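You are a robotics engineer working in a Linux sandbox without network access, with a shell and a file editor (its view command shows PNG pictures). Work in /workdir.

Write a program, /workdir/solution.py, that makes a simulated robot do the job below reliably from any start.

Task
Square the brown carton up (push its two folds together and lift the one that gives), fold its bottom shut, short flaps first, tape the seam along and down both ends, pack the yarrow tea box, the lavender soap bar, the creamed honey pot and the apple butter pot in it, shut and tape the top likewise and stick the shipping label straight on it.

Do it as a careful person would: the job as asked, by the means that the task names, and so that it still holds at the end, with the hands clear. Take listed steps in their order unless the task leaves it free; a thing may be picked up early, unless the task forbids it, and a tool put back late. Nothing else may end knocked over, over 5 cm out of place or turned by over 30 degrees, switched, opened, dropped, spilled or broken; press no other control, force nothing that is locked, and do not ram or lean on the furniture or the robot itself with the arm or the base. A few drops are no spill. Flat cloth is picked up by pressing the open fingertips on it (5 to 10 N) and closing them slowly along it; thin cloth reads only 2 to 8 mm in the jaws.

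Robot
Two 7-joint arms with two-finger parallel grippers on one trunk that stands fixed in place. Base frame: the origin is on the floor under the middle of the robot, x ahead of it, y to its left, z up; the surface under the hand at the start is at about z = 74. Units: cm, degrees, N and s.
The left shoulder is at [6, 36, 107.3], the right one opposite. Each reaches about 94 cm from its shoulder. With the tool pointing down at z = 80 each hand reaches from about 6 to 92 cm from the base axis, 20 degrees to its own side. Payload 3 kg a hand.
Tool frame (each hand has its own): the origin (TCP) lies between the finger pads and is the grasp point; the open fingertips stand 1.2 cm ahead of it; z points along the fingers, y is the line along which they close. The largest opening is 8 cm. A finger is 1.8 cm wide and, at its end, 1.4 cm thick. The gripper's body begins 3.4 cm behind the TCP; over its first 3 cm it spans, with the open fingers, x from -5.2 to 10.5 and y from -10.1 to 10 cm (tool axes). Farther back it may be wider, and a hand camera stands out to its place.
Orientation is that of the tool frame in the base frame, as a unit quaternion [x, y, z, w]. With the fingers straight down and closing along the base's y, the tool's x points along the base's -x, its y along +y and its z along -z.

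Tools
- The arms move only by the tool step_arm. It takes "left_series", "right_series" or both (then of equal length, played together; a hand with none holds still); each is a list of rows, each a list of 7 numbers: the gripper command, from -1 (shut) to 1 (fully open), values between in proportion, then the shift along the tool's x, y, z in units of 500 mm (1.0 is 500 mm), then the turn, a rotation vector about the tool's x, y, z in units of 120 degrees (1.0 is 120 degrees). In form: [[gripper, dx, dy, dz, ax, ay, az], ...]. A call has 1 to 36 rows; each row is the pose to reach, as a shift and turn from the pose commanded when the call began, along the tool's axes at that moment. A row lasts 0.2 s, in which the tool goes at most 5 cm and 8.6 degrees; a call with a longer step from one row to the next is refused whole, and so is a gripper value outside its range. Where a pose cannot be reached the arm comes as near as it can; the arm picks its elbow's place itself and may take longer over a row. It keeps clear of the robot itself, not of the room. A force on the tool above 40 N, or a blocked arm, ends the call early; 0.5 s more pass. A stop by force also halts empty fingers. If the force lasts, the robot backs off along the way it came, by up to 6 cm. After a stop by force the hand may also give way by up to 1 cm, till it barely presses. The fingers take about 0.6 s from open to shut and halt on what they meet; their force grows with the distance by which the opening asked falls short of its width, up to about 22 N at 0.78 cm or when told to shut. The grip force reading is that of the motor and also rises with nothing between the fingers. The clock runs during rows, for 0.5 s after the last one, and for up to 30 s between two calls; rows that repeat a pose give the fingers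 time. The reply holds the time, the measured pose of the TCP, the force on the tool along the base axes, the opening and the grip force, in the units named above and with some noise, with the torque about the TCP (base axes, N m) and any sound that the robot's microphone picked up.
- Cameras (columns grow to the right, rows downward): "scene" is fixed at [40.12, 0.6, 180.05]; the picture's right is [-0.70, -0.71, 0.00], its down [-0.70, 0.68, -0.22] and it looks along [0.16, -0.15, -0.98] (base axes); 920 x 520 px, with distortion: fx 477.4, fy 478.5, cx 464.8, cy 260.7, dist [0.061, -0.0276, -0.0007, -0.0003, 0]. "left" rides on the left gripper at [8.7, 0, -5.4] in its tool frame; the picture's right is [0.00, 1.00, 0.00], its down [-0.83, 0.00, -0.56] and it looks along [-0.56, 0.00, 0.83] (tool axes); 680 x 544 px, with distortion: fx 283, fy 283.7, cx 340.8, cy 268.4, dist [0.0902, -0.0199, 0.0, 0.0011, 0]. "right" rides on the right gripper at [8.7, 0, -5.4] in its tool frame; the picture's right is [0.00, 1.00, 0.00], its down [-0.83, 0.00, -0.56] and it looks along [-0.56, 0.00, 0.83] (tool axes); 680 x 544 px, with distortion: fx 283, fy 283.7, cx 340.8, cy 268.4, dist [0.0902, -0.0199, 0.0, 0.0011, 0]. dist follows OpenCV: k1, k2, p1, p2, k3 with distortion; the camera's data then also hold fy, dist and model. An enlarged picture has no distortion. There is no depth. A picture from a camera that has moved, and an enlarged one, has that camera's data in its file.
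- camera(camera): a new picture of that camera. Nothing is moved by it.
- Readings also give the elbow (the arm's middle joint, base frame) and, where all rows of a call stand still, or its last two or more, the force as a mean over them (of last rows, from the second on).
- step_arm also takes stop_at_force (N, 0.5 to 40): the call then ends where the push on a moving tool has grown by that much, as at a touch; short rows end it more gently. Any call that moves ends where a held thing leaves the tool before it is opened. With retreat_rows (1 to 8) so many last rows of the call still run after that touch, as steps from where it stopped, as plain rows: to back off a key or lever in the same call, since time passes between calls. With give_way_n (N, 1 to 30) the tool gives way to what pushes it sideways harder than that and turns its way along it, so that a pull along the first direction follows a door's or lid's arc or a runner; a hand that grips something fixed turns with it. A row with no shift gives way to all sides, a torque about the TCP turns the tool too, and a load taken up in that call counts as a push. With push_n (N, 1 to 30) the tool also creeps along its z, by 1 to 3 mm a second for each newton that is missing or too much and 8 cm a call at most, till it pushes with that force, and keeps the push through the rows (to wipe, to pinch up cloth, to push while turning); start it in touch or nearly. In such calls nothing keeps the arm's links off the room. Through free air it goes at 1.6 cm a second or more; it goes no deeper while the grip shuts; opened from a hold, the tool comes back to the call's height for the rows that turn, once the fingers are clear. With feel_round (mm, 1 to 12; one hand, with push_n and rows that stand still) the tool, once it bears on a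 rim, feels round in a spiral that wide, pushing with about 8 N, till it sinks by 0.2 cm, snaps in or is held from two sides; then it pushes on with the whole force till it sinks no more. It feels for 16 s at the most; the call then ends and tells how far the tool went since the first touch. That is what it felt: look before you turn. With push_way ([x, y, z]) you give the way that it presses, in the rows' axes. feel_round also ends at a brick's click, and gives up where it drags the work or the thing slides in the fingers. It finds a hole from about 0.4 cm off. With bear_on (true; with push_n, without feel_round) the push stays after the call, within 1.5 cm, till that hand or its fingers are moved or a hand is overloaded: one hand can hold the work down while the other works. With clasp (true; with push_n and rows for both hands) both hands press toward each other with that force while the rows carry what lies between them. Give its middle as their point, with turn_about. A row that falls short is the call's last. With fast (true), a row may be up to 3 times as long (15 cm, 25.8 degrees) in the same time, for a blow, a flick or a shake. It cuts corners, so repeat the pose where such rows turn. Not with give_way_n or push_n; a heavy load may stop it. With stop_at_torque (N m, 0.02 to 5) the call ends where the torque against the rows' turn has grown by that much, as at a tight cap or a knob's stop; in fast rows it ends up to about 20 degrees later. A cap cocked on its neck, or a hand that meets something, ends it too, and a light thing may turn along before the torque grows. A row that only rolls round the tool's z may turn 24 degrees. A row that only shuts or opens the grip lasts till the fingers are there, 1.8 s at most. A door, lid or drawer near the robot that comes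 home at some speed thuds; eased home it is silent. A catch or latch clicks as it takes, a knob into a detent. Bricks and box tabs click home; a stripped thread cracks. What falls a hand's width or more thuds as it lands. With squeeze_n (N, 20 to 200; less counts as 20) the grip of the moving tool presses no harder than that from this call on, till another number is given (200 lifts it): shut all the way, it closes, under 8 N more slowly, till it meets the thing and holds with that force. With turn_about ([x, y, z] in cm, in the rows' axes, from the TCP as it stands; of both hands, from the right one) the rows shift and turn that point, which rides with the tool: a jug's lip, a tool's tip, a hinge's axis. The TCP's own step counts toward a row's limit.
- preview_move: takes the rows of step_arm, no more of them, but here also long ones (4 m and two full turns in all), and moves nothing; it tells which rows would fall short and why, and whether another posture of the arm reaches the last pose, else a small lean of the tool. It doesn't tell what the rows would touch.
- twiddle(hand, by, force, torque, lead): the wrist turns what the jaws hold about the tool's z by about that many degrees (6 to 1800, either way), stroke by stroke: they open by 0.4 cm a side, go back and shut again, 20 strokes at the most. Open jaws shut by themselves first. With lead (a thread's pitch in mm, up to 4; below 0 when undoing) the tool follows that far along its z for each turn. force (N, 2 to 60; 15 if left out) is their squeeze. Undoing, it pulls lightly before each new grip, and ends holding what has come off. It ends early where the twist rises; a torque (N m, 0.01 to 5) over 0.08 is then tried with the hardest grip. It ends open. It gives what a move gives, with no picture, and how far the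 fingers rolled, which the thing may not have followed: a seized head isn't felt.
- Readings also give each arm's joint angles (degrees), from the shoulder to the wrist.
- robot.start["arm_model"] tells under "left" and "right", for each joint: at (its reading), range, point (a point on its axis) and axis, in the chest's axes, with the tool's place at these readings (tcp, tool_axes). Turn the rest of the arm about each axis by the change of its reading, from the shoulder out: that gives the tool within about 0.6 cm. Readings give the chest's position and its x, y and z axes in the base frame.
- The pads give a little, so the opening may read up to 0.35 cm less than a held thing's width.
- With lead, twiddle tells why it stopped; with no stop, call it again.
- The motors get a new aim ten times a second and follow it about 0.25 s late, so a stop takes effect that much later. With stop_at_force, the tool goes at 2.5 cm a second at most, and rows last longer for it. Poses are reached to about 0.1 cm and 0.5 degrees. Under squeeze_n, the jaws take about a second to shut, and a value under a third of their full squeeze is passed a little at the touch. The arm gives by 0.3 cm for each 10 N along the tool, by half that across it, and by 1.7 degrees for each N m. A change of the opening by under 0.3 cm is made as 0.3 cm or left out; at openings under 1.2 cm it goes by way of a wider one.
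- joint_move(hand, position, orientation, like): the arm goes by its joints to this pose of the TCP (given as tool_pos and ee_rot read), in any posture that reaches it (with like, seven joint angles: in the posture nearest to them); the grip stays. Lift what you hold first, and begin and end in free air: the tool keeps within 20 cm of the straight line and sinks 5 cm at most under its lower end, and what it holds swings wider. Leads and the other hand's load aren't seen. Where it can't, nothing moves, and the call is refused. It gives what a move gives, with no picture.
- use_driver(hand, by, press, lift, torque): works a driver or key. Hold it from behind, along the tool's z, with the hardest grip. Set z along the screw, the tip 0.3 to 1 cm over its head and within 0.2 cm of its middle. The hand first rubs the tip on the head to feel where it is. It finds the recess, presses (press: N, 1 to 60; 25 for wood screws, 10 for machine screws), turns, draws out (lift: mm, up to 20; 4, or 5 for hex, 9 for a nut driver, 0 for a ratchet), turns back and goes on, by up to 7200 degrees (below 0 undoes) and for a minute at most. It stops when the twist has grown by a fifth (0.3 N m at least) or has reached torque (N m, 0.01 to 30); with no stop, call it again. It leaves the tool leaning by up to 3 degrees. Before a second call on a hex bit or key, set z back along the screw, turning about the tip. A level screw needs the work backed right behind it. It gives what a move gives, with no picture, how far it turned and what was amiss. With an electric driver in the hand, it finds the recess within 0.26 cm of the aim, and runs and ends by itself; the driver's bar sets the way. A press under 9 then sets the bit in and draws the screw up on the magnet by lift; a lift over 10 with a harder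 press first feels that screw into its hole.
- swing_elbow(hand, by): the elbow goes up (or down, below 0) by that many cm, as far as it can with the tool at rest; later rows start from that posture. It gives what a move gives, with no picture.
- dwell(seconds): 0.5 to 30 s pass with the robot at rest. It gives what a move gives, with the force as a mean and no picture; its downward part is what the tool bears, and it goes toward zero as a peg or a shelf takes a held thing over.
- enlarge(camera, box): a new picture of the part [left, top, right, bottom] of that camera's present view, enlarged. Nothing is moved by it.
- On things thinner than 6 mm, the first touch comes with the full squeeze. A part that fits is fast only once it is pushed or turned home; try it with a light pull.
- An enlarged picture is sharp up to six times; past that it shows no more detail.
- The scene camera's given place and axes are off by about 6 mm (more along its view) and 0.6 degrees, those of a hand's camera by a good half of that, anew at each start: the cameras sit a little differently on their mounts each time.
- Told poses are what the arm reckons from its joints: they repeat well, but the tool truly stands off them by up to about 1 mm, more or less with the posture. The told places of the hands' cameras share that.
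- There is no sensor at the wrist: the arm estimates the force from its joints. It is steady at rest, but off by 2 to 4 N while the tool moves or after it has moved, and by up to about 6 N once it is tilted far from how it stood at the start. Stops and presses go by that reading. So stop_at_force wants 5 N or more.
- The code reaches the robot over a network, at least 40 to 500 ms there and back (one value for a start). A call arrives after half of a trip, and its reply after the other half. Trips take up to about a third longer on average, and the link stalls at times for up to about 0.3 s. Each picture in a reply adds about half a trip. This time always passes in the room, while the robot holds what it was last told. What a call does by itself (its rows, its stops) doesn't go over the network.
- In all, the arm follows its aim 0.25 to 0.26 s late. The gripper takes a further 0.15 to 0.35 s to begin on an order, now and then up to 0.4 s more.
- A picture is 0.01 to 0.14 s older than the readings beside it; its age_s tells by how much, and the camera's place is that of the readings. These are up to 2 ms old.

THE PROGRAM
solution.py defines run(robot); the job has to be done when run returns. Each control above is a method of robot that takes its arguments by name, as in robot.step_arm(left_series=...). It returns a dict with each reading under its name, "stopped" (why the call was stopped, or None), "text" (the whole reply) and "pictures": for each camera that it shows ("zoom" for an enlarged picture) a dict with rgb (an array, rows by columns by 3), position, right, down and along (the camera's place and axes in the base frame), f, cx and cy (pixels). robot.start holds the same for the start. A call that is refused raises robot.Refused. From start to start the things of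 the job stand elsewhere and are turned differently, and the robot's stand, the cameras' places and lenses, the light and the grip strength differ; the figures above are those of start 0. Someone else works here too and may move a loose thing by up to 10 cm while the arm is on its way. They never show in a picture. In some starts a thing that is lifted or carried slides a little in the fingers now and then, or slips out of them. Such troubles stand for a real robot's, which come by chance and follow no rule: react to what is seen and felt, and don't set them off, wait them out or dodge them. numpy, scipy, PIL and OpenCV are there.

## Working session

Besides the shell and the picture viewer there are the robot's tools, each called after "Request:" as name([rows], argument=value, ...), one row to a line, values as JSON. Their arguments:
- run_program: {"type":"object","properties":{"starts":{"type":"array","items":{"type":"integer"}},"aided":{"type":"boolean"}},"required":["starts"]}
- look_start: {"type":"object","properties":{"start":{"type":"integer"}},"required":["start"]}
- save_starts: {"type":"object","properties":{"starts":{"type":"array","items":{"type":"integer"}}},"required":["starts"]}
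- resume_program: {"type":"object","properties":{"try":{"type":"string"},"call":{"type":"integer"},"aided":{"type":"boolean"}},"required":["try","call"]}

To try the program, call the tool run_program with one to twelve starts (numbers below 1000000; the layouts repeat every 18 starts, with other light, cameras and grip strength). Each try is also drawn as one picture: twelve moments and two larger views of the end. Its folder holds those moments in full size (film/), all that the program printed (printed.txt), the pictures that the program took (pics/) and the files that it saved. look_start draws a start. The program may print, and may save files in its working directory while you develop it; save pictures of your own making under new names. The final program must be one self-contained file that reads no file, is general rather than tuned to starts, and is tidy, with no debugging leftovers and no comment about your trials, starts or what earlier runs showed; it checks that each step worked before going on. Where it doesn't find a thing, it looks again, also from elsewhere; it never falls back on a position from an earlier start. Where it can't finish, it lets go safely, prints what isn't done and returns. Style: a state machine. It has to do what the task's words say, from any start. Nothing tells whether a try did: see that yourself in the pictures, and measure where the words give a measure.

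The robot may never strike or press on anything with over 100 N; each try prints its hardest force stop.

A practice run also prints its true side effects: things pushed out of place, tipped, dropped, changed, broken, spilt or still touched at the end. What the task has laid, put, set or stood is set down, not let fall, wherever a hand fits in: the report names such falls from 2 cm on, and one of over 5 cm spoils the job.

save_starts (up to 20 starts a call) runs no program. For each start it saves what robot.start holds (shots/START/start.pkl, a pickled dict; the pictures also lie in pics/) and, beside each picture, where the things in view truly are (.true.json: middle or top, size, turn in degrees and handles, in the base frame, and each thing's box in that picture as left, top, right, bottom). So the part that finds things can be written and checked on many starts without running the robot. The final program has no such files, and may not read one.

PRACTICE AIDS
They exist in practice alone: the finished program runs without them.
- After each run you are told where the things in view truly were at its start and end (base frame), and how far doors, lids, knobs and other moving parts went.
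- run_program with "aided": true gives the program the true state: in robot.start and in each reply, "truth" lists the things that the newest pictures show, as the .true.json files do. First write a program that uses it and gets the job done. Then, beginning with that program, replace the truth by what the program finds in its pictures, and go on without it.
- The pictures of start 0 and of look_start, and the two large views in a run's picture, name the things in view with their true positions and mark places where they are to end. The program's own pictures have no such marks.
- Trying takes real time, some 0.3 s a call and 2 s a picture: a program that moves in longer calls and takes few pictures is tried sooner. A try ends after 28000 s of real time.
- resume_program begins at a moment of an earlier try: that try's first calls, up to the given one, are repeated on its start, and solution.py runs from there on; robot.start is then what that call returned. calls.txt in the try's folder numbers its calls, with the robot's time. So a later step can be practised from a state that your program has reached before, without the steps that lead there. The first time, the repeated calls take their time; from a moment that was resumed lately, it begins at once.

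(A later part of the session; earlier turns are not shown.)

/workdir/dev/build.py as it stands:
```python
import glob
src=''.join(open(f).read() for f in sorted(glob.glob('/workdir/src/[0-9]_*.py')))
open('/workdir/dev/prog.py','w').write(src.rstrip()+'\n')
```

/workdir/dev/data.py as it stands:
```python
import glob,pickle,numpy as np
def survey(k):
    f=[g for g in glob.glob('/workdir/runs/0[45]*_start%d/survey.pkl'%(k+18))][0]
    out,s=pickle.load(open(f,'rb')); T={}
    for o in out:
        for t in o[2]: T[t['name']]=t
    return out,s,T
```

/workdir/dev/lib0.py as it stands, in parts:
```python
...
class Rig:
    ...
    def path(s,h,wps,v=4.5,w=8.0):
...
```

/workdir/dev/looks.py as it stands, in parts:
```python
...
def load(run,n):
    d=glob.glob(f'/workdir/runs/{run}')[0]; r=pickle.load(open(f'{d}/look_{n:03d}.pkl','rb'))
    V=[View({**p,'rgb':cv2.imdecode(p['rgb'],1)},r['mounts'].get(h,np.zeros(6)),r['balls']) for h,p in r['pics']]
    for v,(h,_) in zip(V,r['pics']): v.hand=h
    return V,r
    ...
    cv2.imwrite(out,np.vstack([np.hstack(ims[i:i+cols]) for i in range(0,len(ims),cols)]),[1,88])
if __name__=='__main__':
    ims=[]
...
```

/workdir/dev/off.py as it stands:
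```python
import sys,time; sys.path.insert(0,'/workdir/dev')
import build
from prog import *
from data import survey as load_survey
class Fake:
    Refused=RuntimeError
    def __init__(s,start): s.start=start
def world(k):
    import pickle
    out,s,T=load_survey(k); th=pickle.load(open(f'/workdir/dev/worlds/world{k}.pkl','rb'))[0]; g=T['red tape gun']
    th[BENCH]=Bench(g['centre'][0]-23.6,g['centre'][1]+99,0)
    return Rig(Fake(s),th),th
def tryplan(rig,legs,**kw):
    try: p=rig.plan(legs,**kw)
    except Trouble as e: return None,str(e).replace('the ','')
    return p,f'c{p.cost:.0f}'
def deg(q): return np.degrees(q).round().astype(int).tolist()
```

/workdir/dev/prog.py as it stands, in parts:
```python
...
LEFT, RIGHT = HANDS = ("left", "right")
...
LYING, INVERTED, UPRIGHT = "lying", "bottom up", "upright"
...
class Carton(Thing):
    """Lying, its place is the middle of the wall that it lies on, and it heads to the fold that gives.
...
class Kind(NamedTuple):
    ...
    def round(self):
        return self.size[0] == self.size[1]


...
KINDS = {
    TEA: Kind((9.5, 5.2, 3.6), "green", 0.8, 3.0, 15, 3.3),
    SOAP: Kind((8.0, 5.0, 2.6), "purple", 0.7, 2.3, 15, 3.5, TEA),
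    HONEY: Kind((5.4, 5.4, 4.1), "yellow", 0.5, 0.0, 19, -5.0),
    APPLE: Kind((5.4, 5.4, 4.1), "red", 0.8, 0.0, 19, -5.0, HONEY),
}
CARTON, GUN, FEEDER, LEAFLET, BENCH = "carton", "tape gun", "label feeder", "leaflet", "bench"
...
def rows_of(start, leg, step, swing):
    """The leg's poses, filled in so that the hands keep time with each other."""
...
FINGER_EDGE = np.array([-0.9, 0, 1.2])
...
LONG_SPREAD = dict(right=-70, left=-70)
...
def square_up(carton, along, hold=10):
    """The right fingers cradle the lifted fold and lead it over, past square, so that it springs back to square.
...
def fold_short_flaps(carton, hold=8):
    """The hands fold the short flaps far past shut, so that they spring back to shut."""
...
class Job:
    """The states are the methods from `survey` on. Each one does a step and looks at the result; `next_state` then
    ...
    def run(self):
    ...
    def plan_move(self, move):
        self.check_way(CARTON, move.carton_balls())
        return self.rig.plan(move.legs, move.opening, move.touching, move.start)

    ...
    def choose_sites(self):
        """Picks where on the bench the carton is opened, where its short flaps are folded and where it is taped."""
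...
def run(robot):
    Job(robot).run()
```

```bash
cd /workdir; cat > /tmp/t.py <<'EOF'
import sys; sys.path.insert(0,'/workdir/dev')
from off import *
np.set_printoptions(precision=0,suppress=True,linewidth=200)
rig,th=world(5); j=Job(rig.robot); j.things.update(th); j.gun_home=j.gun; j.choose_sites(); print(th[BENCH],j.flat_site,j.fold_site,j.tape_site,sep='\n')
for n in KINDS: j.things.pop(n)
for yaw in (52,60,66):
  print('yaw',yaw,'rows x 56..66, cols y -26..-12')
  for x in range(56,68,2):
    row=[]
    for y in range(-26,-11,2):
        c=Carton(x,y,yaw,INVERTED,90,**LONG_SPREAD)
        try: row.append(f'{j.plan_move(fold_short_flaps(c)).cost:5.0f}')
        except Trouble as e: row.append(str(e)[4:9])
    print(x,*row)
EOF
OMP_NUM_THREADS=1 python3 /tmp/t.py; grep -c . runs/071_start1013/calls.txt
```

```text
Bench(x=51.800000000000004, y=34.400000000000006, yaw=0)
Carton(x=np.float64(70.80000000000001), y=-16, yaw=-90, stance='lying', corner=2.0, right=0.0, far=0.0, left=0.0, near=0.0, sealed=False)
Carton(x=np.float64(61.800000000000004), y=-17, yaw=60, stance='bottom up', corner=90, right=0.0, far=0.0, left=0.0, near=0.0, sealed=False)
Carton(x=np.float64(61.800000000000004), y=np.float64(-17.0), yaw=20, stance='bottom up', corner=90, right=0.0, far=0.0, left=0.0, near=0.0, sealed=False)
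yaw 52 rows x 56..66, cols y -26..-12
56 left  left     11     5     3     3     3     3
58 left  left  left  left      8     4     3     3
60 left  left  left  left  left  left      7     4
62 left  left  left  left  left  left  left  left 
64 left  left  left  left  left  left  left  left 
66 left  left  left  left  left  left  left  left 
yaw 60 rows x 56..66, cols y -26..-12
56     9     4     3     3     3     3     3     3
58 left     12     5     3     3     3     3     3
60 left  left  left      7     4     3     3     3
62 left  left  left  left     13     6     4     3
64 left  left  left  left  left  left     13     6
66 left  left  left  left  left  left  left  left 
yaw 66 rows x 56..66, cols y -26..-12
56     4     3     4     3     3     3     3     3
58    11     4     3     3     3     3     3     3
60 left     14     5     3     3     3     3     3
62 left  left  left      7     3     3     3     3
64 left  left  left  left     11     5     3     3
66 left  left  left  left  left  left     10     5
171
```

View /workdir/runs/071_start1022/film.png

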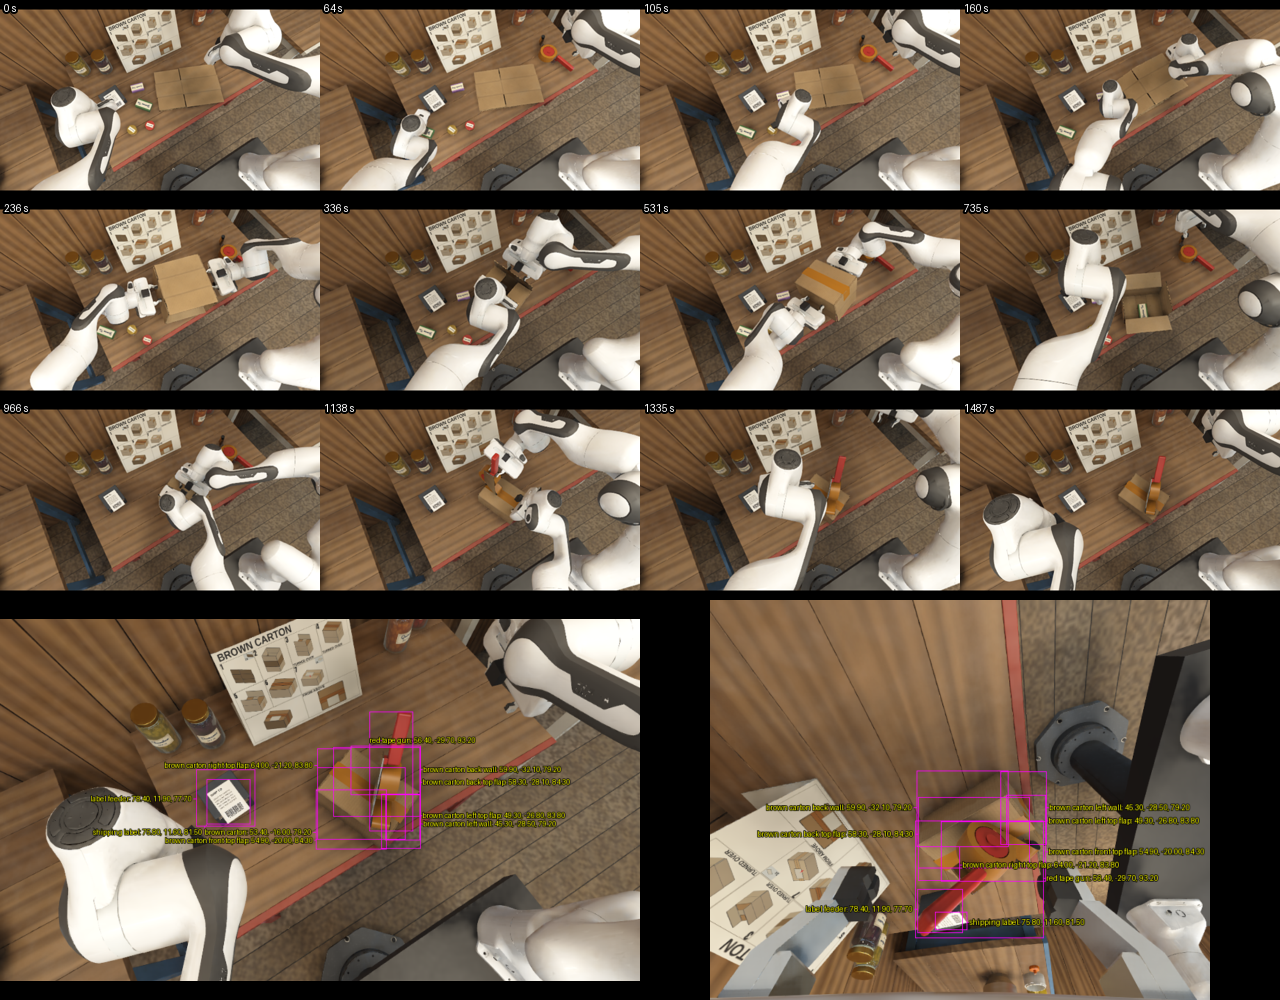

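```bash
cd /workdir; awk '$2>1020 && $2<1260' runs/071_start1022/calls.txt | awk '{printf "%s:%s:%s ", $1,$2,substr($4,1,4)} END {print ""}'; ls runs/071_start1022/film; echo; awk '$2>380 && $2<520' runs/071_start1022/calls.txt | awk '{printf "%s:%s:%s ", $1,$2,substr($4,1,4)} END {print ""}'; ls runs/071_start1022/pics | grep png | tail -90 | head -40 | tr '\n' ' '
```

```text
374:1020.2:step 375:1021.7:step 376:1023.2:step 377:1024.6:step 378:1026.1:step 379:1031.0:step 380:1032.4:step 381:1033.9:step 382:1035.4:step 383:1036.9:step 384:1038.4:step 385:1039.8:step 386:1048.2:step 387:1049.6:step 388:1052.4:step 389:1060.5:step 390:1068.5:step 391:1069.6:step 392:1071.1:step 393:1072.6:step 394:1074.1:step 395:1075.5:step 396:1077.0:step 397:1078.4:step 398:1079.9:step 399:1081.3:step 400:1082.9:step 401:1084.3:step 402:1085.8:step 403:1087.5:step 404:1089.2:step 405:1090.9:step 406:1092.6:step 407:1094.3:step 408:1096.0:step 409:1097.6:step 410:1099.3:step 411:1101.0:step 412:1102.6:step 413:1104.3:step 414:1105.6:step 415:1113.7:step 416:1114.7:step 417:1122.7:step 418:1123.8:step 419:1125.7:step 420:1127.8:step 421:1129.4:step 422:1137.6:step 423:1138.7:step 424:1140.4:step 425:1142.1:step 426:1143.7:step 427:1145.6:step 428:1147.2:step 429:1148.9:step 430:1154.0:step 431:1155.4:step 432:1157.9:step 433:1159.9:step 434:1161.9:step 435:1165.1:join 436:1167.8:join 437:1170.6:join 438:1173.6:join 439:1173.9:came 440:1174.5:came 441:1177.6:join 442:1180.2:join 443:1180.6:came 444:1181.1:came 445:1183.8:join 446:1186.1:join 447:1186.5:came 448:1187.0:came 449:1201.5:join 450:1203.8:join 451:1204.1:came 452:1204.7:came 453:1208.1:join 454:1208.6:came 455:1209.2:came 456:1217.6:join 457:1221.2:join 458:1221.6:came 459:1222.2:came 460:1225.8:join 461:1228.8:join 462:1231.5:join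 463:1231.9:came 464:1232.5:came 465:1236.3:step 466:1238.0:join 467:1240.5:join 468:1240.8:came 469:1241.5:came 470:1244.0:step 471:1247.0:join 472:1249.8:join 473:1250.2:came 474:1250.7:came 475:1253.9:join 476:1256.4:join 477:1256.8:came 478:1257.3:came 479:1259.9:join 
00_0s.png
01_64s.png
02_105s.png
03_160s.png
04_236s.png
05_336s.png
06_531s.png
07_735s.png
08_966s.png
09_1138s.png
10_1335s.png
11_1487s.png

129:382.2:step 130:384.6:step 131:387.1:step 132:391.7:step 133:393.4:step 134:398.5:step 135:398.9:came 136:399.4:came 137:407.9:step 138:412.9:step 139:414.4:step 140:415.8:step 141:417.3:step 142:418.7:step 143:427.0:step 144:428.3:step 145:431.0:step 146:439.1:step 147:447.2:step 148:448.3:step 149:449.7:step 150:451.2:step 151:452.7:step 152:454.1:step 153:455.6:step 154:458.1:step 155:460.9:step 156:464.9:step 157:472.9:step 158:475.8:step 159:478.6:step 160:480.9:step 161:481.2:came 162:481.7:came 163:485.0:step 164:486.9:step 165:488.9:step 166:490.9:join 167:492.3:join 168:494.9:join 169:497.4:join 170:498.8:join 171:499.1:came 172:499.6:came 173:502.8:join 174:505.4:join 175:505.8:came 176:506.3:came 177:517.4:join 
375_left.png 376_right.png 381_left.png 382_right.png 386_left.png 387_right.png 392_left.png 393_right.png 397_left.png 398_right.png 404_left.png 405_right.png 413_left.png 414_right.png 421_left.png 422_right.png 491_left.png 492_right.png 495_left.png 496_right.png 499_left.png 500_right.png 504_left.png 505_right.png 507_left.png 508_right.png 511_left.png 512_right.png 516_left.png 517_right.png 521_left.png 522_right.png 526_left.png 527_right.png 530_left.png 531_right.png 534_left.png 535_right.png 539_left.png 540_right.png 
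```

```bash
cd /workdir; awk '$2>980 && $2<1025' runs/071_start1022/calls.txt | awk '{printf "%s:%s:%s ", $1,$2,substr($4,1,4)} END {print ""}'; python3 - <<'EOF'
import json,glob,numpy as np
# camera call numbers against the picture files
calls=[l.split() for l in open('runs/071_start1022/calls.txt')]
cams=[(int(c[0]),float(c[1])) for c in calls if c[3]=='camera']
files=sorted(glob.glob('runs/071_start1022/pics/*.json'))[3:]
print(len(cams),len(files))
for (n,t),f in zip(cams,files):
    if 390<t<402 or 990<t<1020 or 478<t<484: print(n,t,f[-14:],json.load(open(f))['position'])
EOF
```

```text
359:980.5:join 360:982.9:join 361:985.2:join 362:987.9:join 363:990.3:join 364:990.7:came 365:991.2:came 366:994.8:step 367:997.3:step 368:1000.0:step 369:1003.9:step 370:1005.5:step 371:1010.6:step 372:1011.0:came 373:1011.5:came 374:1020.2:step 375:1021.7:step 376:1023.2:step 377:1024.6:step 
198 198
135 398.9 /168_left.json [39.57, -30.14, 112.25]
136 399.4 169_right.json [68.87, -21.67, 130.29]
161 481.2 /197_left.json [55.76, -0.05, 109.16]
162 481.7 198_right.json [52.82, -73.43, 99.9]
364 990.7 /413_left.json [38.48, -30.97, 103.89]
365 991.2 414_right.json [52.83, -73.63, 93.97]
372 1011.0 /421_left.json [38.4, -31.15, 103.87]
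373 1011.5 422_right.json [67.15, -22.1, 122.19]
```

```bash
cd /workdir; python3 - <<'EOF'
import cv2,numpy as np
d='runs/071_start1022/'
a=[cv2.imread(d+'pics/'+n+'.png') for n in ('169_right','422_right','168_left','421_left')]
top=np.hstack(a[:2]); bot=np.hstack(a[2:])
cv2.imwrite('dev/m0.jpg',np.vstack([top,bot]))
EOF
```

```text
(no output)
```

View /workdir/dev/m0.jpg

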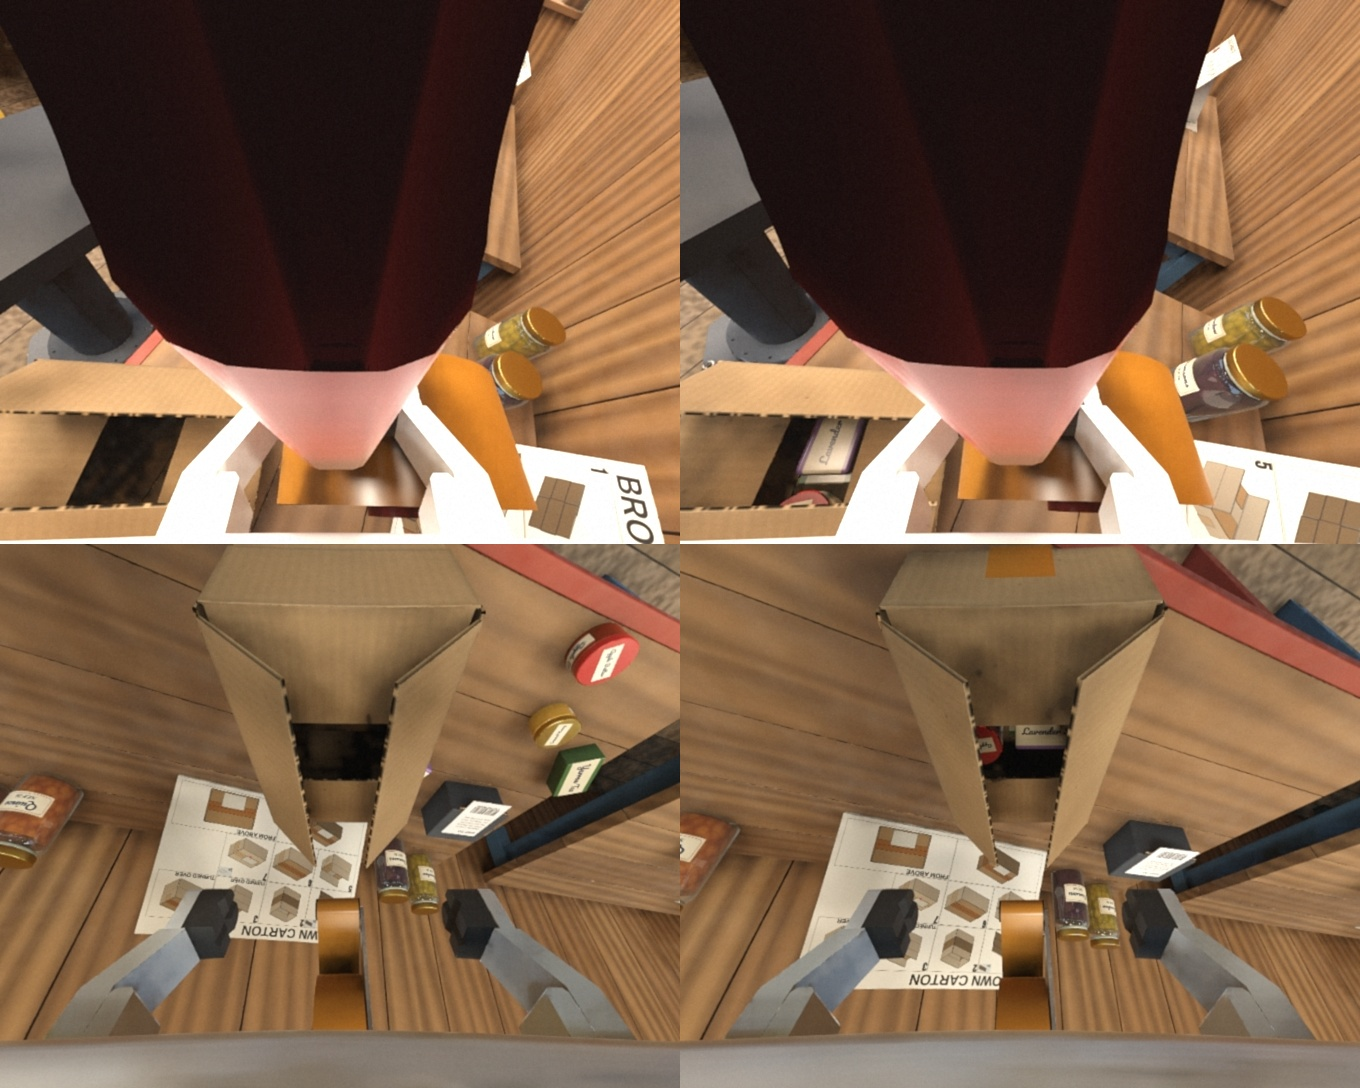

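```bash
cd /workdir; python3 - <<'EOF'
import glob,re
for d in sorted(glob.glob('runs/071_*')+glob.glob('runs/065_*')):
    calls=[l.split() for l in open(d+'/calls.txt')]; t=[float(c[1]) for c in calls]
    s=''.join('c' if c[3]=='camera' else 'j' if c[3]=='joint_move' else 'd' if c[3]=='dwell' else ('.' if 1.15<t[i]-t[i-1]<1.75 else 'S' if t[i]-t[i-1]>1.75 else 's') for i,c in enumerate(calls))
    print(d[5:],*[m[0] for m in re.finditer(r'cc[S]\.*S\.*S[.s]+S+[Ss.]{6,}',s) if len(m[0])>15 and 'SSS' in m[0]][-3:])
EOF
grep -A32 '^tape call' runs/065_start83/log.txt | cut -c1-150 | tail -75
```

```text
065_start73 ccSS....S.SSSs....SSSSSSS ccSS...S.SSS....SSSSSSS
065_start74 ccSS...S.SSSs....SSSSSSS ccSS....S.SSSs....SSSSSSS
065_start77
065_start82 ccSS.....S.SSS.....SSSSSSS ccSS...S.SSS....SSSSSSS
065_start83 ccSS......S.SSSs....SSSSS.S
065_start84 ccSS.....S.SSSs......SSSSS
065_start85
065_start87 ccSS......SsSSSs....SSSSSSS ccSS....SsSSSs....SSSSSSS
071_start1008 ccSS...S.SSSs....SSSSSSS ccSS.....S.SSSs....SSSSSSS
071_start1009 ccSS....S.SSSs.....SSSSSSS ccSS......S.SSSs....SSSSSSS
071_start1010
071_start1011
071_start1012 ccSS..SsSSSs...SSSSSSS ccSS...SsSSSs...SSSSSSS
071_start1013
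071_start1014 ccSS...SsSSSs..SSSSSSS ccSS......SsSSSs..SSSSSSS
071_start1020 ccSS...SsSSSs..SSSSSSS ccSS...SsSSSs...SSSSSSS
071_start1021 ccSS....SsSSSs....SSSSSSS ccSS......S.SSSs..SSSSSSS
071_start1022 ccSS....S.SSSs.....SSSSSSS ccS....S......S.SSSs.......................SsSsSS.Ss...S..S.SSS
071_start1023
071_start1024 ccSS....SsSSSs.....SSSSSSS ccSS....SsSSSs...SSSSSSS
tape call 88 t285 real 638
  plan c3.3 m16
    #89 t291 step_arm r4 lF[0, 2, -2] w7.99 rF[0, 1, 1] w4.39  
    #90 t293 joint_move right lF[-1, 3, -1] w7.99 rF[-2, 1, 1] w4.39  
    #91 t296 joint_move left lF[-1, 1, 0] w7.99 rF[-1, 1, 0] w4.39  
    #92 t298 joint_move left lF[-1, 0, -2] w7.99 rF[0, 0, 1] w4.39  
    #93 t301 joint_move left lF[0, 2, 0] w7.99 rF[-1, 1, 1] w4.39  
  look 18 tape g seen 65.8 -54.6 10.7 | true 65.4 -54.6 10.0 | 6s
  look 18 carton seen 55.0 -24.6 20.3 88 42 89 41 92 | true 55.0 -24.5 19.9 89 41 90 42 90 | 6s
    #96 t305 step_arm r4 lF[0, 1, -1] w7.99 rF[-2, 0, 2] w4.39  
    #97 t307 step_arm r8 lF[0, 1, -1] w7.99 rF[-2, 2, 1] w4.39  
    #98 t310 step_arm r4 lF[0, 1, -1] w7.99 rF[-1, 2, 1] w2.21  
    #99 t313 step_arm r15 lF[0, -1, -1] w7.99 rF[-1, 0, -4] w2.21  
    #100 t315 step_arm r4 lF[0, -1, 0] w7.99 rF[-2, 1, -4] w2.18  
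    #101 t320 step_arm l21r21 lF[-1, 1, -1] w7.99 rF[-1, 1, -4] w2.18  
  look 19 carton seen 55.0 -24.6 20.4 89 42 90 42 92 | true 55.0 -24.5 19.9 89 41 90 42 90 | 5s
    #104 t329 step_arm l32r32 lF[-2, -1, 15] w7.87 rF[5, 3, -2] w2.21  
    #105 t334 step_arm l20r20 lF[2, 0, 15] w7.87 rF[-1, 0, 1] w2.18  heard: rip, rip, rip
    #106 t335 step_arm r3 lF[2, 0, 15] w7.87 rF[-1, 0, 5] w2.18  
    #107 t336 step_arm r3 lF[2, 0, 15] w7.87 rF[-1, 0, 5] w2.18  
    #108 t338 step_arm r3 lF[2, 0, 15] w7.87 rF[-1, 0, 8] w2.18  
    #109 t339 step_arm r3 lF[2, 0, 15] w7.87 rF[-2, 0, 11] w2.18  
    #110 t347 step_arm l36r36 lF[0, 3, -1] w7.99 rF[-1, 1, 12] w2.18  heard: rip, rip
    #111 t349 step_arm l2r2 lF[0, 3, -3] w7.99 rF[-1, 1, 13] w2.18  
    #112 t352 step_arm l4 lF[0, 2, -4] w3.98 rF[-1, 1, 13] w2.18  
    #113 t360 step_arm l36r36 lF[-1, 2, 9] w3.98 rF[0, 1, 10] w2.21  heard: rip, rip, rip
    #114 t367 step_arm l36r36 lF[-2, 3, 11] w3.98 rF[-2, 2, -3] w2.18  heard: rip, rip, rip
    #115 t368 step_arm l1r1 lF[-2, 3, 10] w3.98 rF[-4, 1, -3] w2.18  
    #116 t370 step_arm l3r3 lF[-2, 3, 10] w3.98 rF[-3, 0, -4] w2.18  
    #117 t371 step_arm r3 lF[-2, 3, 10] w3.98 rF[-2, -1, -5] w2.18  
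    #118 t372 step_arm r3 lF[-2, 3, 10] w3.98 rF[-2, 0, -3] w2.18  
    #119 t374 step_arm r3 lF[-2, 3, 10] w3.98 rF[-4, 0, -4] w2.18  
    #120 t375 step_arm r3 lF[-2, 3, 10] w3.98 rF[-4, 0, -3] w2.18  
--
tape call 264 t727 real 1531
  plan c3.3 m16
    #265 t732 step_arm r4 lF[0, 1, 0] w7.97 rF[-2, 1, 0] w4.39  
    #266 t736 joint_move right lF[0, 1, -1] w7.97 rF[-1, 1, 0] w4.39  
    #267 t738 joint_move right lF[0, 0, 0] w7.97 rF[-1, 2, 1] w4.39  
    #268 t741 joint_move left lF[0, 0, -1] w7.97 rF[-1, 2, 0] w4.39  
    #269 t745 joint_move left lF[-1, 1, -2] w7.97 rF[-1, 1, 0] w4.39  
    #270 t747 joint_move left lF[1, 1, 0] w7.97 rF[-2, 1, 0] w4.39  
  look 43 carton seen 56.7 -23.8 21.3 91 40 91 43 94 | true 56.6 -23.7 21.2 91 40 91 43 91 | 6s
  look 43 tape g seen 65.8 -54.6 11.2 | true 65.4 -54.7 10.0 | 6s
    #273 t752 step_arm r4 lF[2, 1, -1] w7.97 rF[-2, 2, 0] w4.39  
    #274 t754 step_arm r8 lF[2, 2, -1] w7.97 rF[-1, 2, 1] w4.39  
    #275 t757 step_arm r4 lF[2, 2, -1] w7.97 rF[-2, 3, 3] w2.21  
    #276 t760 step_arm r15 lF[1, 0, -1] w7.97 rF[-1, 1, -4] w2.21  
    #277 t762 step_arm r4 lF[1, 0, 0] w7.97 rF[0, 0, -4] w2.18  
    #278 t767 step_arm l21r21 lF[0, 1, -1] w7.97 rF[-2, 0, -4] w2.18  
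  look 44 carton seen 56.6 -23.8 21.5 91 40 91 43 93 | true 56.6 -23.7 21.2 91 40 91 43 91 | 6s
    #281 t776 step_arm l32r32 lF[0, 1, 17] w7.90 rF[4, 4, -4] w2.23  heard: rip
    #282 t781 step_arm l20r20 lF[0, 0, 17] w7.90 rF[-1, 0, -5] w2.18  heard: rip
    #283 t782 step_arm r3 lF[0, 0, 17] w7.90 rF[-2, 1, -3] w2.18  
    #284 t783 step_arm r3 lF[0, 0, 17] w7.90 rF[-1, 0, -4] w2.18  
    #285 t785 step_arm r3 lF[0, 0, 17] w7.90 rF[-1, 1, -3] w2.18  
    #286 t786 step_arm r3 lF[0, 0, 17] w7.90 rF[-1, 2, 1] w2.18  heard: rip
    #287 t787 step_arm r3 lF[0, 0, 17] w7.90 rF[-1, 2, 2] w2.18  
    #288 t789 step_arm r3 lF[0, 0, 17] w7.90 rF[-1, 2, 5] w2.18  
    #289 t797 step_arm l36r36 lF[-2, 1, -3] w7.97 rF[0, 0, 7] w2.18  heard: rip, rip
    #290 t799 step_arm l2r2 lF[-1, 1, -2] w7.97 rF[-1, 0, 6] w2.18  
    #291 t801 step_arm l4 lF[0, 1, -1] w3.96 rF[-1, 0, 6] w2.18  
    #292 t809 step_arm l36r36 lF[-4, 6, 10] w3.96 rF[-1, 1, 7] w2.18  heard: rip, rip, rip
    #293 t817 step_arm l36r36 lF[-4, 6, 11] w3.96 rF[-2, -1, -4] w2.18  heard: rip, rip, rip
    #294 t818 step_arm l1r1 lF[-4, 5, 11] w3.96 rF[-1, 0, -4] w2.18  
    #295 t820 step_arm l3r3 lF[-4, 5, 10] w3.96 rF[-3, -1, -5] w2.18  
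    #296 t821 step_arm r3 lF[-4, 5, 11] w3.96 rF[-2, 0, -3] w2.18  
```

```bash
cd /workdir; for d in runs/064_* runs/065_*; do echo $d $(grep -A22 '^square call' $d/log.txt | grep -E 'look|l36r36' | head -3 | sed -e 's/ *#[0-9]* t[0-9]* step_arm//' -e 's/look [0-9]* carton//' -e 's/ w[0-9.]*//g'); done; for s in 1008 1011 1021; do python3 - <<EOF
calls=[l.split() for l in open('runs/071_start$s/calls.txt')]
print($s,' '.join(f"{c[0]}:{float(c[1]):.0f}{c[3][0]}" for c in calls if 70<float(c[1])<260))
EOF
done
```

```text
runs/064_start74 seen 55.9 -20.3 -87.3 14 | true 55.8 -20.3 -87.0 14 | 7s l36r36 lF[-2, 4, -3] rF[-1, -5, 2] l36r36 lF[-1, 0, 0] rF[-1, -2, 0]
runs/064_start76 seen 51.4 -9.5 -91.3 13 | true 51.4 -9.5 -91.2 13 | 6s l36r36 lF[2, 2, -3] rF[0, -2, 2] l36r36 lF[2, 1, 1] rF[0, 1, 4]
runs/064_start77 seen 71.0 -15.6 -90.2 13 | true 70.9 -15.6 -90.5 14 | 6s l36r36 lF[-1, 2, -2] rF[1, -3, 1] l36r36 lF[-2, -1, -1] rF[0, -2, 1]
runs/064_start78 seen 58.0 -17.7 -87.0 13 | true 58.1 -17.8 -87.3 14 | 6s l36r36 lF[0, 3, 1] rF[-2, -4, 3] l36r36 lF[0, 1, -1] rF[2, -3, -1]
runs/064_start81 seen 62.7 -21.7 -90.3 13 | true 62.8 -21.6 -89.9 13 | 7s l36r36 lF[0, 4, -1] rF[1, -1, 0] l36r36 lF[1, 1, -2] rF[-2, 1, 2]
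runs/064_start84 seen 56.0 -21.3 -90.4 13 | true 56.0 -21.4 -90.0 13 | 7s l36r36 lF[1, 3, 2] rF[0, -2, -1] l36r36 lF[-1, -1, 0] rF[1, -2, 1]
runs/064_start86 seen 63.0 -24.7 -90.3 14 | true 62.9 -24.8 -90.1 14 | 6s l36r36 lF[0, 2, -4] rF[0, -3, 3] l36r36 lF[0, -1, -1] rF[0, 0, 4]
runs/064_start87
runs/065_start73 seen 54.0 -15.8 -90.3 13 | true 53.9 -15.7 -90.2 13 | 7s l36r36 lF[-1, 0, -1] rF[1, -3, 2] l36r36 lF[-1, 0, 1] rF[1, 0, 0]
runs/065_start74 seen 55.9 -20.2 -87.3 13 | true 55.8 -20.3 -87.2 13 | 6s l36r36 lF[-1, 3, -5] rF[0, -5, 1] l36r36 lF[-1, 2, 0] rF[-1, -2, 1]
runs/065_start77 seen 71.0 -15.7 -90.3 13 | true 71.0 -15.6 -90.5 13 | 5s l36r36 lF[-2, 1, -3] rF[0, -4, 0] l36r36 lF[0, 0, 0] rF[-1, -1, 0]
runs/065_start82 seen 53.5 -9.6 -89.9 13 | true 53.4 -9.6 -90.0 13 | 5s l36r36 lF[-2, 4, -3] rF[2, -4, 3] l36r36 lF[-2, 2, 2] rF[1, -2, 1]
runs/065_start83 seen 58.8 -9.6 -85.1 13 | true 58.7 -9.6 -85.2 13 | 5s l36r36 lF[-3, 4, -2] rF[-1, -2, 2] l36r36 lF[-1, 1, -1] rF[-2, 2, 2]
runs/065_start84 seen 55.9 -21.2 -90.7 14 | true 56.0 -21.2 -90.3 14 | 7s l36r36 lF[-1, 3, 0] rF[0, -3, 0] l36r36 lF[0, 0, 0] rF[2, 0, 0]
runs/065_start85 seen 57.9 -15.4 -90.2 13 | true 57.9 -15.5 -90.1 13 | 5s l36r36 lF[0, 2, -2] rF[0, -2, 1] l36r36 lF[0, 0, 0] rF[0, 0, 2]
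runs/065_start87 seen 66.8 -18.5 -90.2 13 | true 66.7 -18.6 -90.2 13 | 5s l36r36 lF[0, 5, -3] rF[2, -2, 1] l36r36 lF[0, 2, -2] rF[1, 0, 0]
1008 26:74s 27:76j 28:76c 29:77c 30:79s 31:82s 32:84s 33:87s 34:88c 35:88c 36:90s 37:93s 38:95s 39:96s 40:97c 41:97c 42:101s 43:104j 44:105j 45:106c 46:106c 47:113s 48:113c 49:114c 50:118j 51:120j 52:120c 53:120c 54:130s 55:138s 56:138c 57:139c 58:145s 59:148j 60:148c 61:148c 62:157s 63:164s 64:165s 65:168j 66:170j 67:171c 68:171c 69:174j 70:176j 71:177c 72:177c 73:186j 74:188j 75:188c 76:189c 77:192j 78:192c 79:193c 80:202s 81:205j 82:207j 83:207c 84:208c 85:218s 86:226s 87:230s 88:246d 89:252s 90:252c 91:252c 92:258j
1011 27:72j 28:73j 29:73c 30:74c 31:81s 32:81c 33:81c 34:84j 35:86j 36:86c 37:86c 38:95s 39:102s 40:102c 41:102c 42:108s 43:111j 44:111c 45:111c 46:118s 47:124s 48:126s 49:128j 50:131j 51:131c 52:131c 53:134j 54:136j 55:136c 56:136c 57:145j 58:147j 59:147c 60:148c 61:150j 62:150c 63:150c 64:162s 65:164j 66:166j 67:166c 68:166c 69:176s 70:184s 71:187s 72:204d 73:210s 74:210c 75:210c 76:214j 77:217j 78:219j 79:219c 80:219c 81:228s 82:236s 83:239s 84:239c 85:239c 86:243s 87:246j 88:248j 89:250j 90:252j 91:252c 92:252c
1021 23:70s 24:72s 25:76s 26:76c 27:76c 28:78s 29:80s 30:82s 31:84s 32:84c 33:84c 34:89s 35:92j 36:93j 37:93c 38:94c 39:102s 40:102c 41:103c 42:107j 43:108j 44:109c 45:109c 46:118s 47:125s 48:126c 49:126c 50:131s 51:134j 52:134c 53:134c 54:142s 55:149s 56:151s 57:153j 58:156j 59:156c 60:156c 61:159j 62:161j 63:161c 64:162c 65:171j 66:173j 67:174c 68:174c 69:177j 70:178c 71:178c 72:188s 73:189j 74:192j 75:192c 76:192c 77:201s 78:209s 79:212s 80:229d 81:234s 82:235c 83:235c 84:242s 85:244j 86:247j 87:248c 88:248c 89:250s 90:252s 91:255s 92:258s 93:258c 94:258c
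```

View /workdir/runs/071_start1011/film.png

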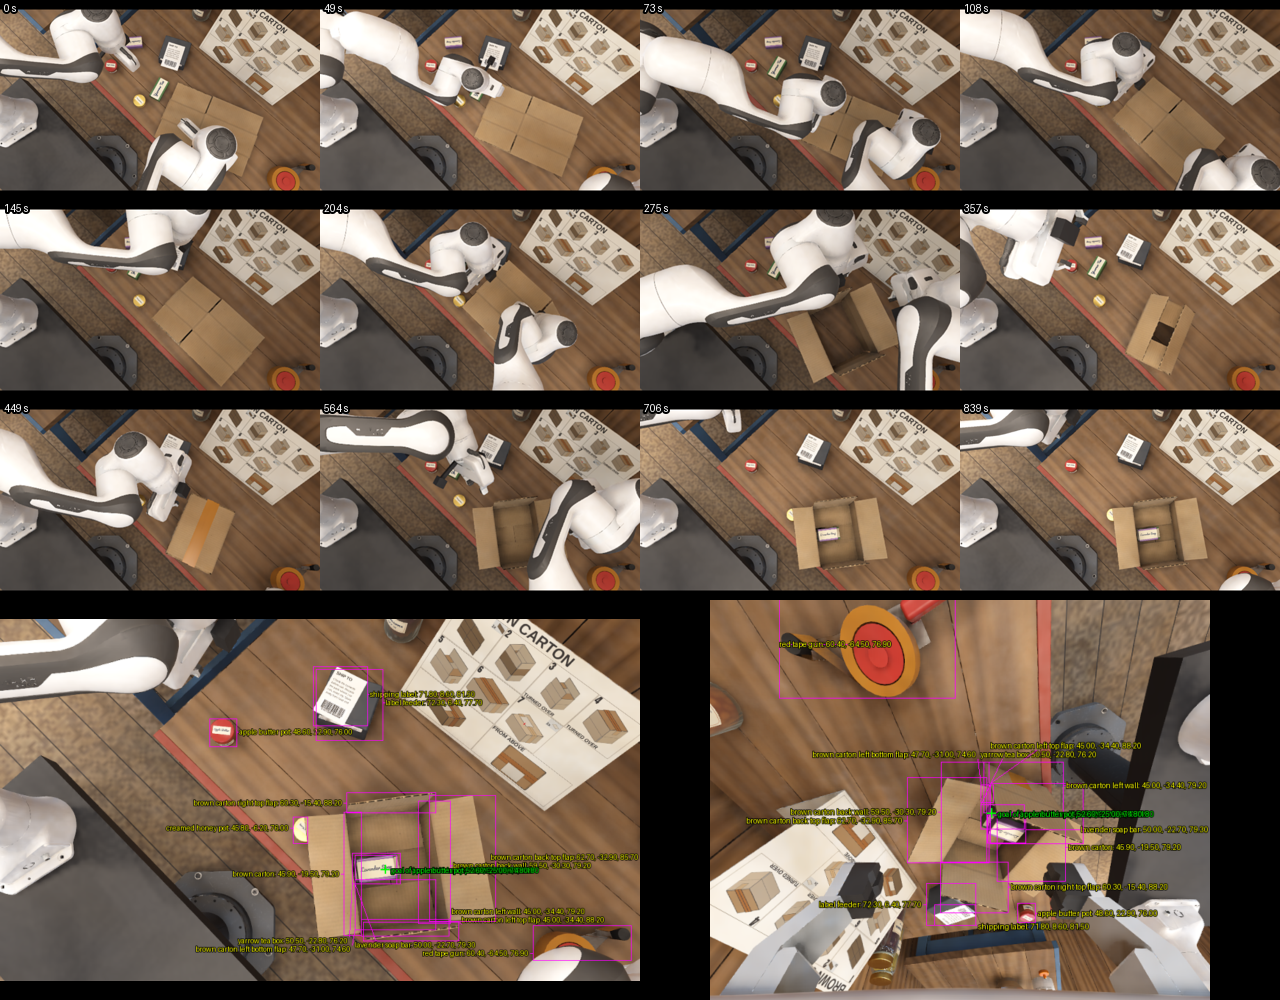

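```bash
cd /workdir; cat > dev/pics.py <<'EOF'
# montage of an unlogged run's pictures by call number: pics.py RUN call call ...
import sys,glob,cv2,json,numpy as np
def files(run):
    d=f'/workdir/runs/{run}/'; calls=[l.split() for l in open(d+'calls.txt')]
    cams=[int(c[0]) for c in calls if c[3]=='camera']
    return dict(zip(cams,sorted(glob.glob(d+'pics/*.png'))[3:]))
if __name__=='__main__':
    ims=[]; run=None
    for a in sys.argv[1:]:
        if not a.isdigit(): run=a; continue
        f=files(run)[int(a)]; im=cv2.resize(cv2.imread(f),(510,408)); cv2.putText(im,f'{run[-4:]} {a}',(5,20),0,.6,(0,255,255),2); ims.append(im)
        j=json.load(open(f[:-3]+'json')); print(run,a,j['position'],j['along'])
    while len(ims)%3: ims.append(0*ims[0])
    cv2.imwrite('/workdir/dev/m0.jpg',np.vstack([np.hstack(ims[i:i+3]) for i in range(0,len(ims),3)]))
EOF
python3 dev/pics.py 071_start1008 60 071_start1011 44 071_start1021 52 071_start1008 83 071_start1011 67 071_start1021 75
```

```text
071_start1008 60 [57.81, 1.27, 99.55] [0.0044, -0.6722, -0.7404]
071_start1011 44 [58.17, 4.3, 99.49] [-0.0031, -0.6712, -0.7413]
071_start1021 52 [57.89, 7.28, 99.68] [0.0004, -0.6649, -0.7469]
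071_start1008 83 [57.61, 2.05, 99.71] [0.0011, -0.6679, -0.7443]
071_start1011 67 [58.03, 4.94, 99.61] [-0.0012, -0.6732, -0.7395]
071_start1021 75 [58.11, 8.1, 99.64] [0.0034, -0.6702, -0.7422]
```

View /workdir/dev/m0.jpg

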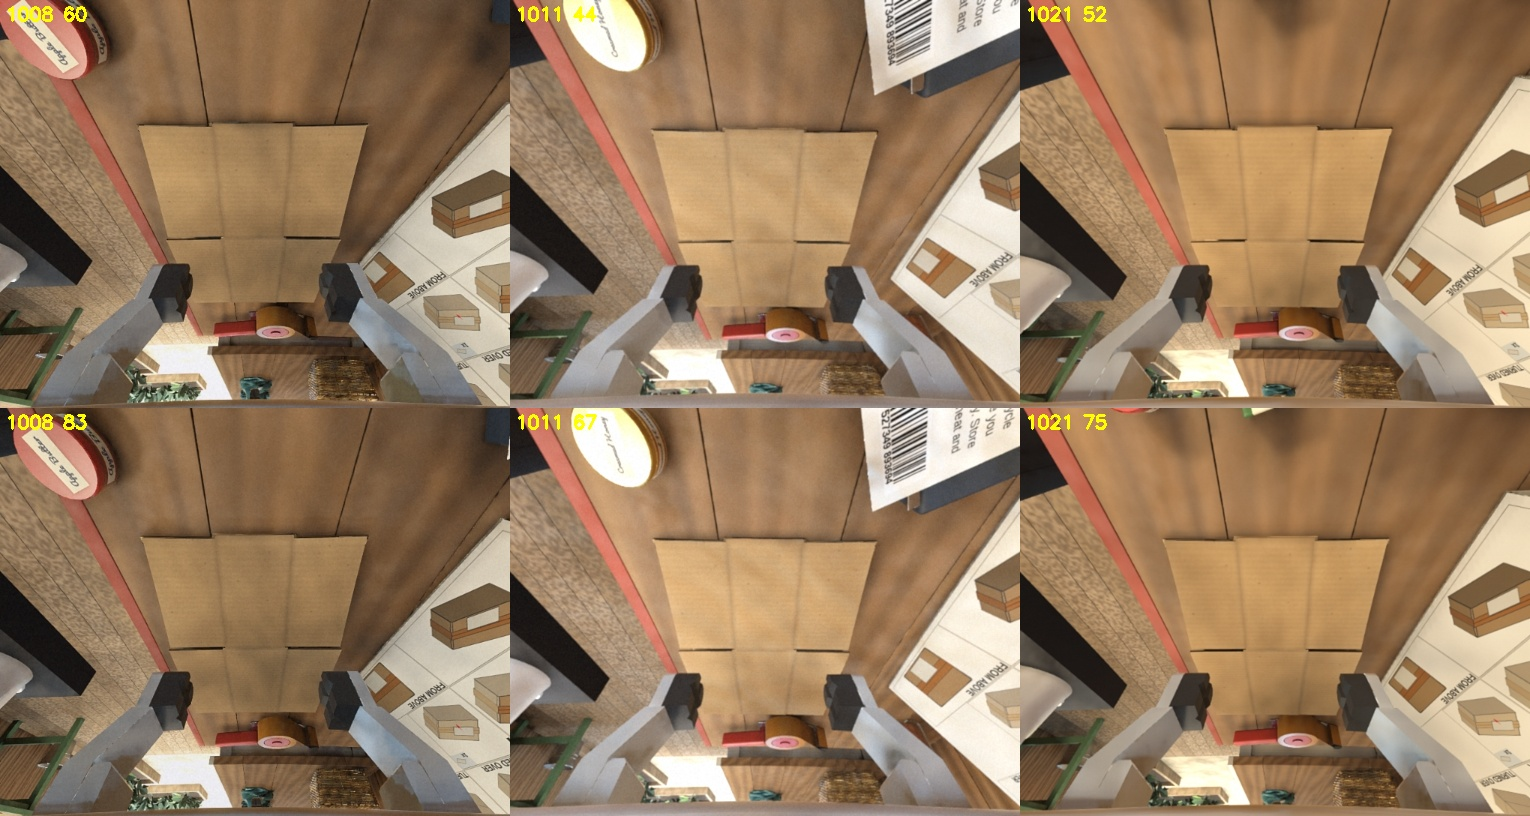

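```bash
cd /workdir; ls runs/065_start83 | grep -v look_ | head -30 | tr '\n' ' '; diff <(sed -n '/^def fold_stop/,/^def roll/p' /tmp/prog_before_tidy.py) <(sed -n '/^def fold_stop/,/^def roll/p' dev/prog.py); cat > /tmp/t.py <<'EOF'
import sys; sys.path.insert(0,'/workdir/dev')
from off import *
c=Carton(58,-22,-90,corner=13.3)
for along in (9,6,3):
    m=square_up(c,along); start={h:m.legs[0].poses[h][0] for h in HANDS}; n=0
    for leg in m.legs[:3]:
        rows=rows_of(start,leg,leg.step,leg.swing)
        for l,r in zip(rows[LEFT],rows[RIGHT]):
            n+=1
            if n in (5,6,7,12,13,14,20,27,31,32,36): print(along,n,np.round(l.p+l.R@FINGER_EDGE,2),np.round(r.p,2))
        start={h:rows[h][-1] for h in HANDS}
EOF
python3 /tmp/t.py
```

```text
calls.txt film film.png log.txt pics printed.txt solution.py state_0.pkl state_130.pkl state_144.pkl state_154.pkl state_168.pkl state_189.pkl state_208.pkl state_226.pkl state_243.pkl state_25.pkl state_253.pkl state_264.pkl state_307.pkl state_322.pkl state_337.pkl state_34.pkl state_359.pkl state_46.pkl state_56.pkl state_68.pkl state_78.pkl state_8.pkl state_88.pkl 4c4,5
<     return Pose.placing(FINGER_EDGE, carton.at(shift - LENGTH / 2 - 0.4, 0, TABLE + height), leaning(-carton.ahead, -lean))
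---
>     spot = carton.at(shift - LENGTH / 2 - 0.4, 0, TABLE + height)
>     return Pose.placing(FINGER_EDGE, spot, leaning(-carton.ahead, -lean))
17c18,19
<     squeeze = [fold(inward + harder, height) for inward, height in ((1.5, 0), (1.9, 0.7), (2.3, 1.4), (2.7, 2.1), (3.0, 2.8))]
---
>     squeeze = [fold(inward + harder, height)
>                for inward, height in ((1.5, 0), (1.9, 0.7), (2.3, 1.4), (2.7, 2.1), (3.0, 2.8))]
25c27
<             Leg({LEFT: [wide.raised(2), wide.raised(HOVER + 6)], RIGHT: [arc(20, 2).raised(2), arc(20, 2).raised(HOVER)]})]
---
>             Leg({LEFT: [wide.raised(2), wide.raised(HOVER + 6)], RIGHT: [sink[-1].raised(2), sink[-1].raised(HOVER)]})]
30c32
<     """The right fingers cradle the lifted fold and lead it over, past square, so that the carton springs back to square.
---
>     """The right fingers cradle the lifted fold and lead it over, past square, so that it springs back to square.
50c52,53
<     legs = [Leg({LEFT: [wide.raised(HOVER + 6), wide.raised(2.5)], RIGHT: [cradle(gape, 1.2, HOVER + 2), cradle(gape, 1.2, 3)]}),
---
>     legs = [Leg({LEFT: [wide.raised(HOVER + 6), wide.raised(2.5)],
>                  RIGHT: [cradle(gape, 1.2, HOVER + 2), cradle(gape, 1.2, 3)]}),
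52c55,56
<             Leg({LEFT: [stop(angle) for angle in rise], RIGHT: [cradle(angle, -0.35, 0.15) for angle in rise]}, 1.0, swing=3),
---
>             Leg({LEFT: [stop(angle) for angle in rise],
>                  RIGHT: [cradle(angle, -0.35, 0.15) for angle in rise]}, 1.0, swing=3),
9 5 [58.   -9.1  76.95] [ 58.  -49.   81.9]
9 6 [58.   -9.1  76.45] [ 58.   -49.    81.34]
9 7 [58.   -9.1  75.95] [ 58.   -49.    80.78]
9 12 [58.   -9.43 74.45] [ 58.   -47.86  79.1 ]
9 13 [58.   -9.6  74.45] [ 58.  -47.3  79.1]
9 14 [58.   -9.6  74.45] [ 58.   -47.45  79.05]
9 20 [ 58.   -11.24  74.45] [ 58.   -47.94  82.35]
9 27 [ 58.   -15.39  74.45] [ 58.   -48.76  87.11]
9 31 [ 58.   -18.24  74.51] [ 58.   -48.41  89.63]
9 32 [ 58.   -18.6   74.56] [ 58.   -48.28  89.93]
9 36 [ 58.   -18.6   74.76] [ 58.   -46.18  90.94]
6 5 [58.   -9.1  76.95] [ 58.  -49.   81.9]
6 6 [58.   -9.1  76.45] [ 58.   -49.    81.34]
6 7 [58.   -9.1  75.95] [ 58.   -49.    80.78]
6 12 [58.   -9.43 74.45] [ 58.   -47.86  79.1 ]
6 13 [58.   -9.6  74.45] [ 58.  -47.3  79.1]
6 14 [58.   -9.6  74.45] [ 58.   -47.45  79.05]
6 20 [ 58.   -10.7   74.45] [ 58.   -47.39  82.35]
6 27 [ 58.   -13.46  74.45] [ 58.   -46.83  87.11]
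6 31 [ 58.   -15.36  74.51] [ 58.   -45.54  89.63]
6 32 [ 58.   -15.6   74.56] [ 58.   -45.28  89.93]
6 36 [ 58.   -15.6   74.76] [ 58.   -43.18  90.94]
3 5 [58.   -9.1  76.95] [ 58.  -49.   81.9]
3 6 [58.   -9.1  76.45] [ 58.   -49.    81.34]
3 7 [58.   -9.1  75.95] [ 58.   -49.    80.78]
3 12 [58.   -9.43 74.45] [ 58.   -47.86  79.1 ]
3 13 [58.   -9.6  74.45] [ 58.  -47.3  79.1]
3 14 [58.   -9.6  74.45] [ 58.   -47.45  79.05]
3 20 [ 58.   -10.15  74.45] [ 58.   -46.85  82.35]
3 27 [ 58.   -11.11  74.45] [ 58.   -45.65  85.8 ]
3 31 [ 58.   -12.08  74.45] [ 58.   -43.71  88.65]
3 32 [ 58.   -12.36  74.46] [ 58.   -43.03  89.32]
3 36 [ 58.   -12.6   74.66] [ 58.   -41.25  90.47]
```

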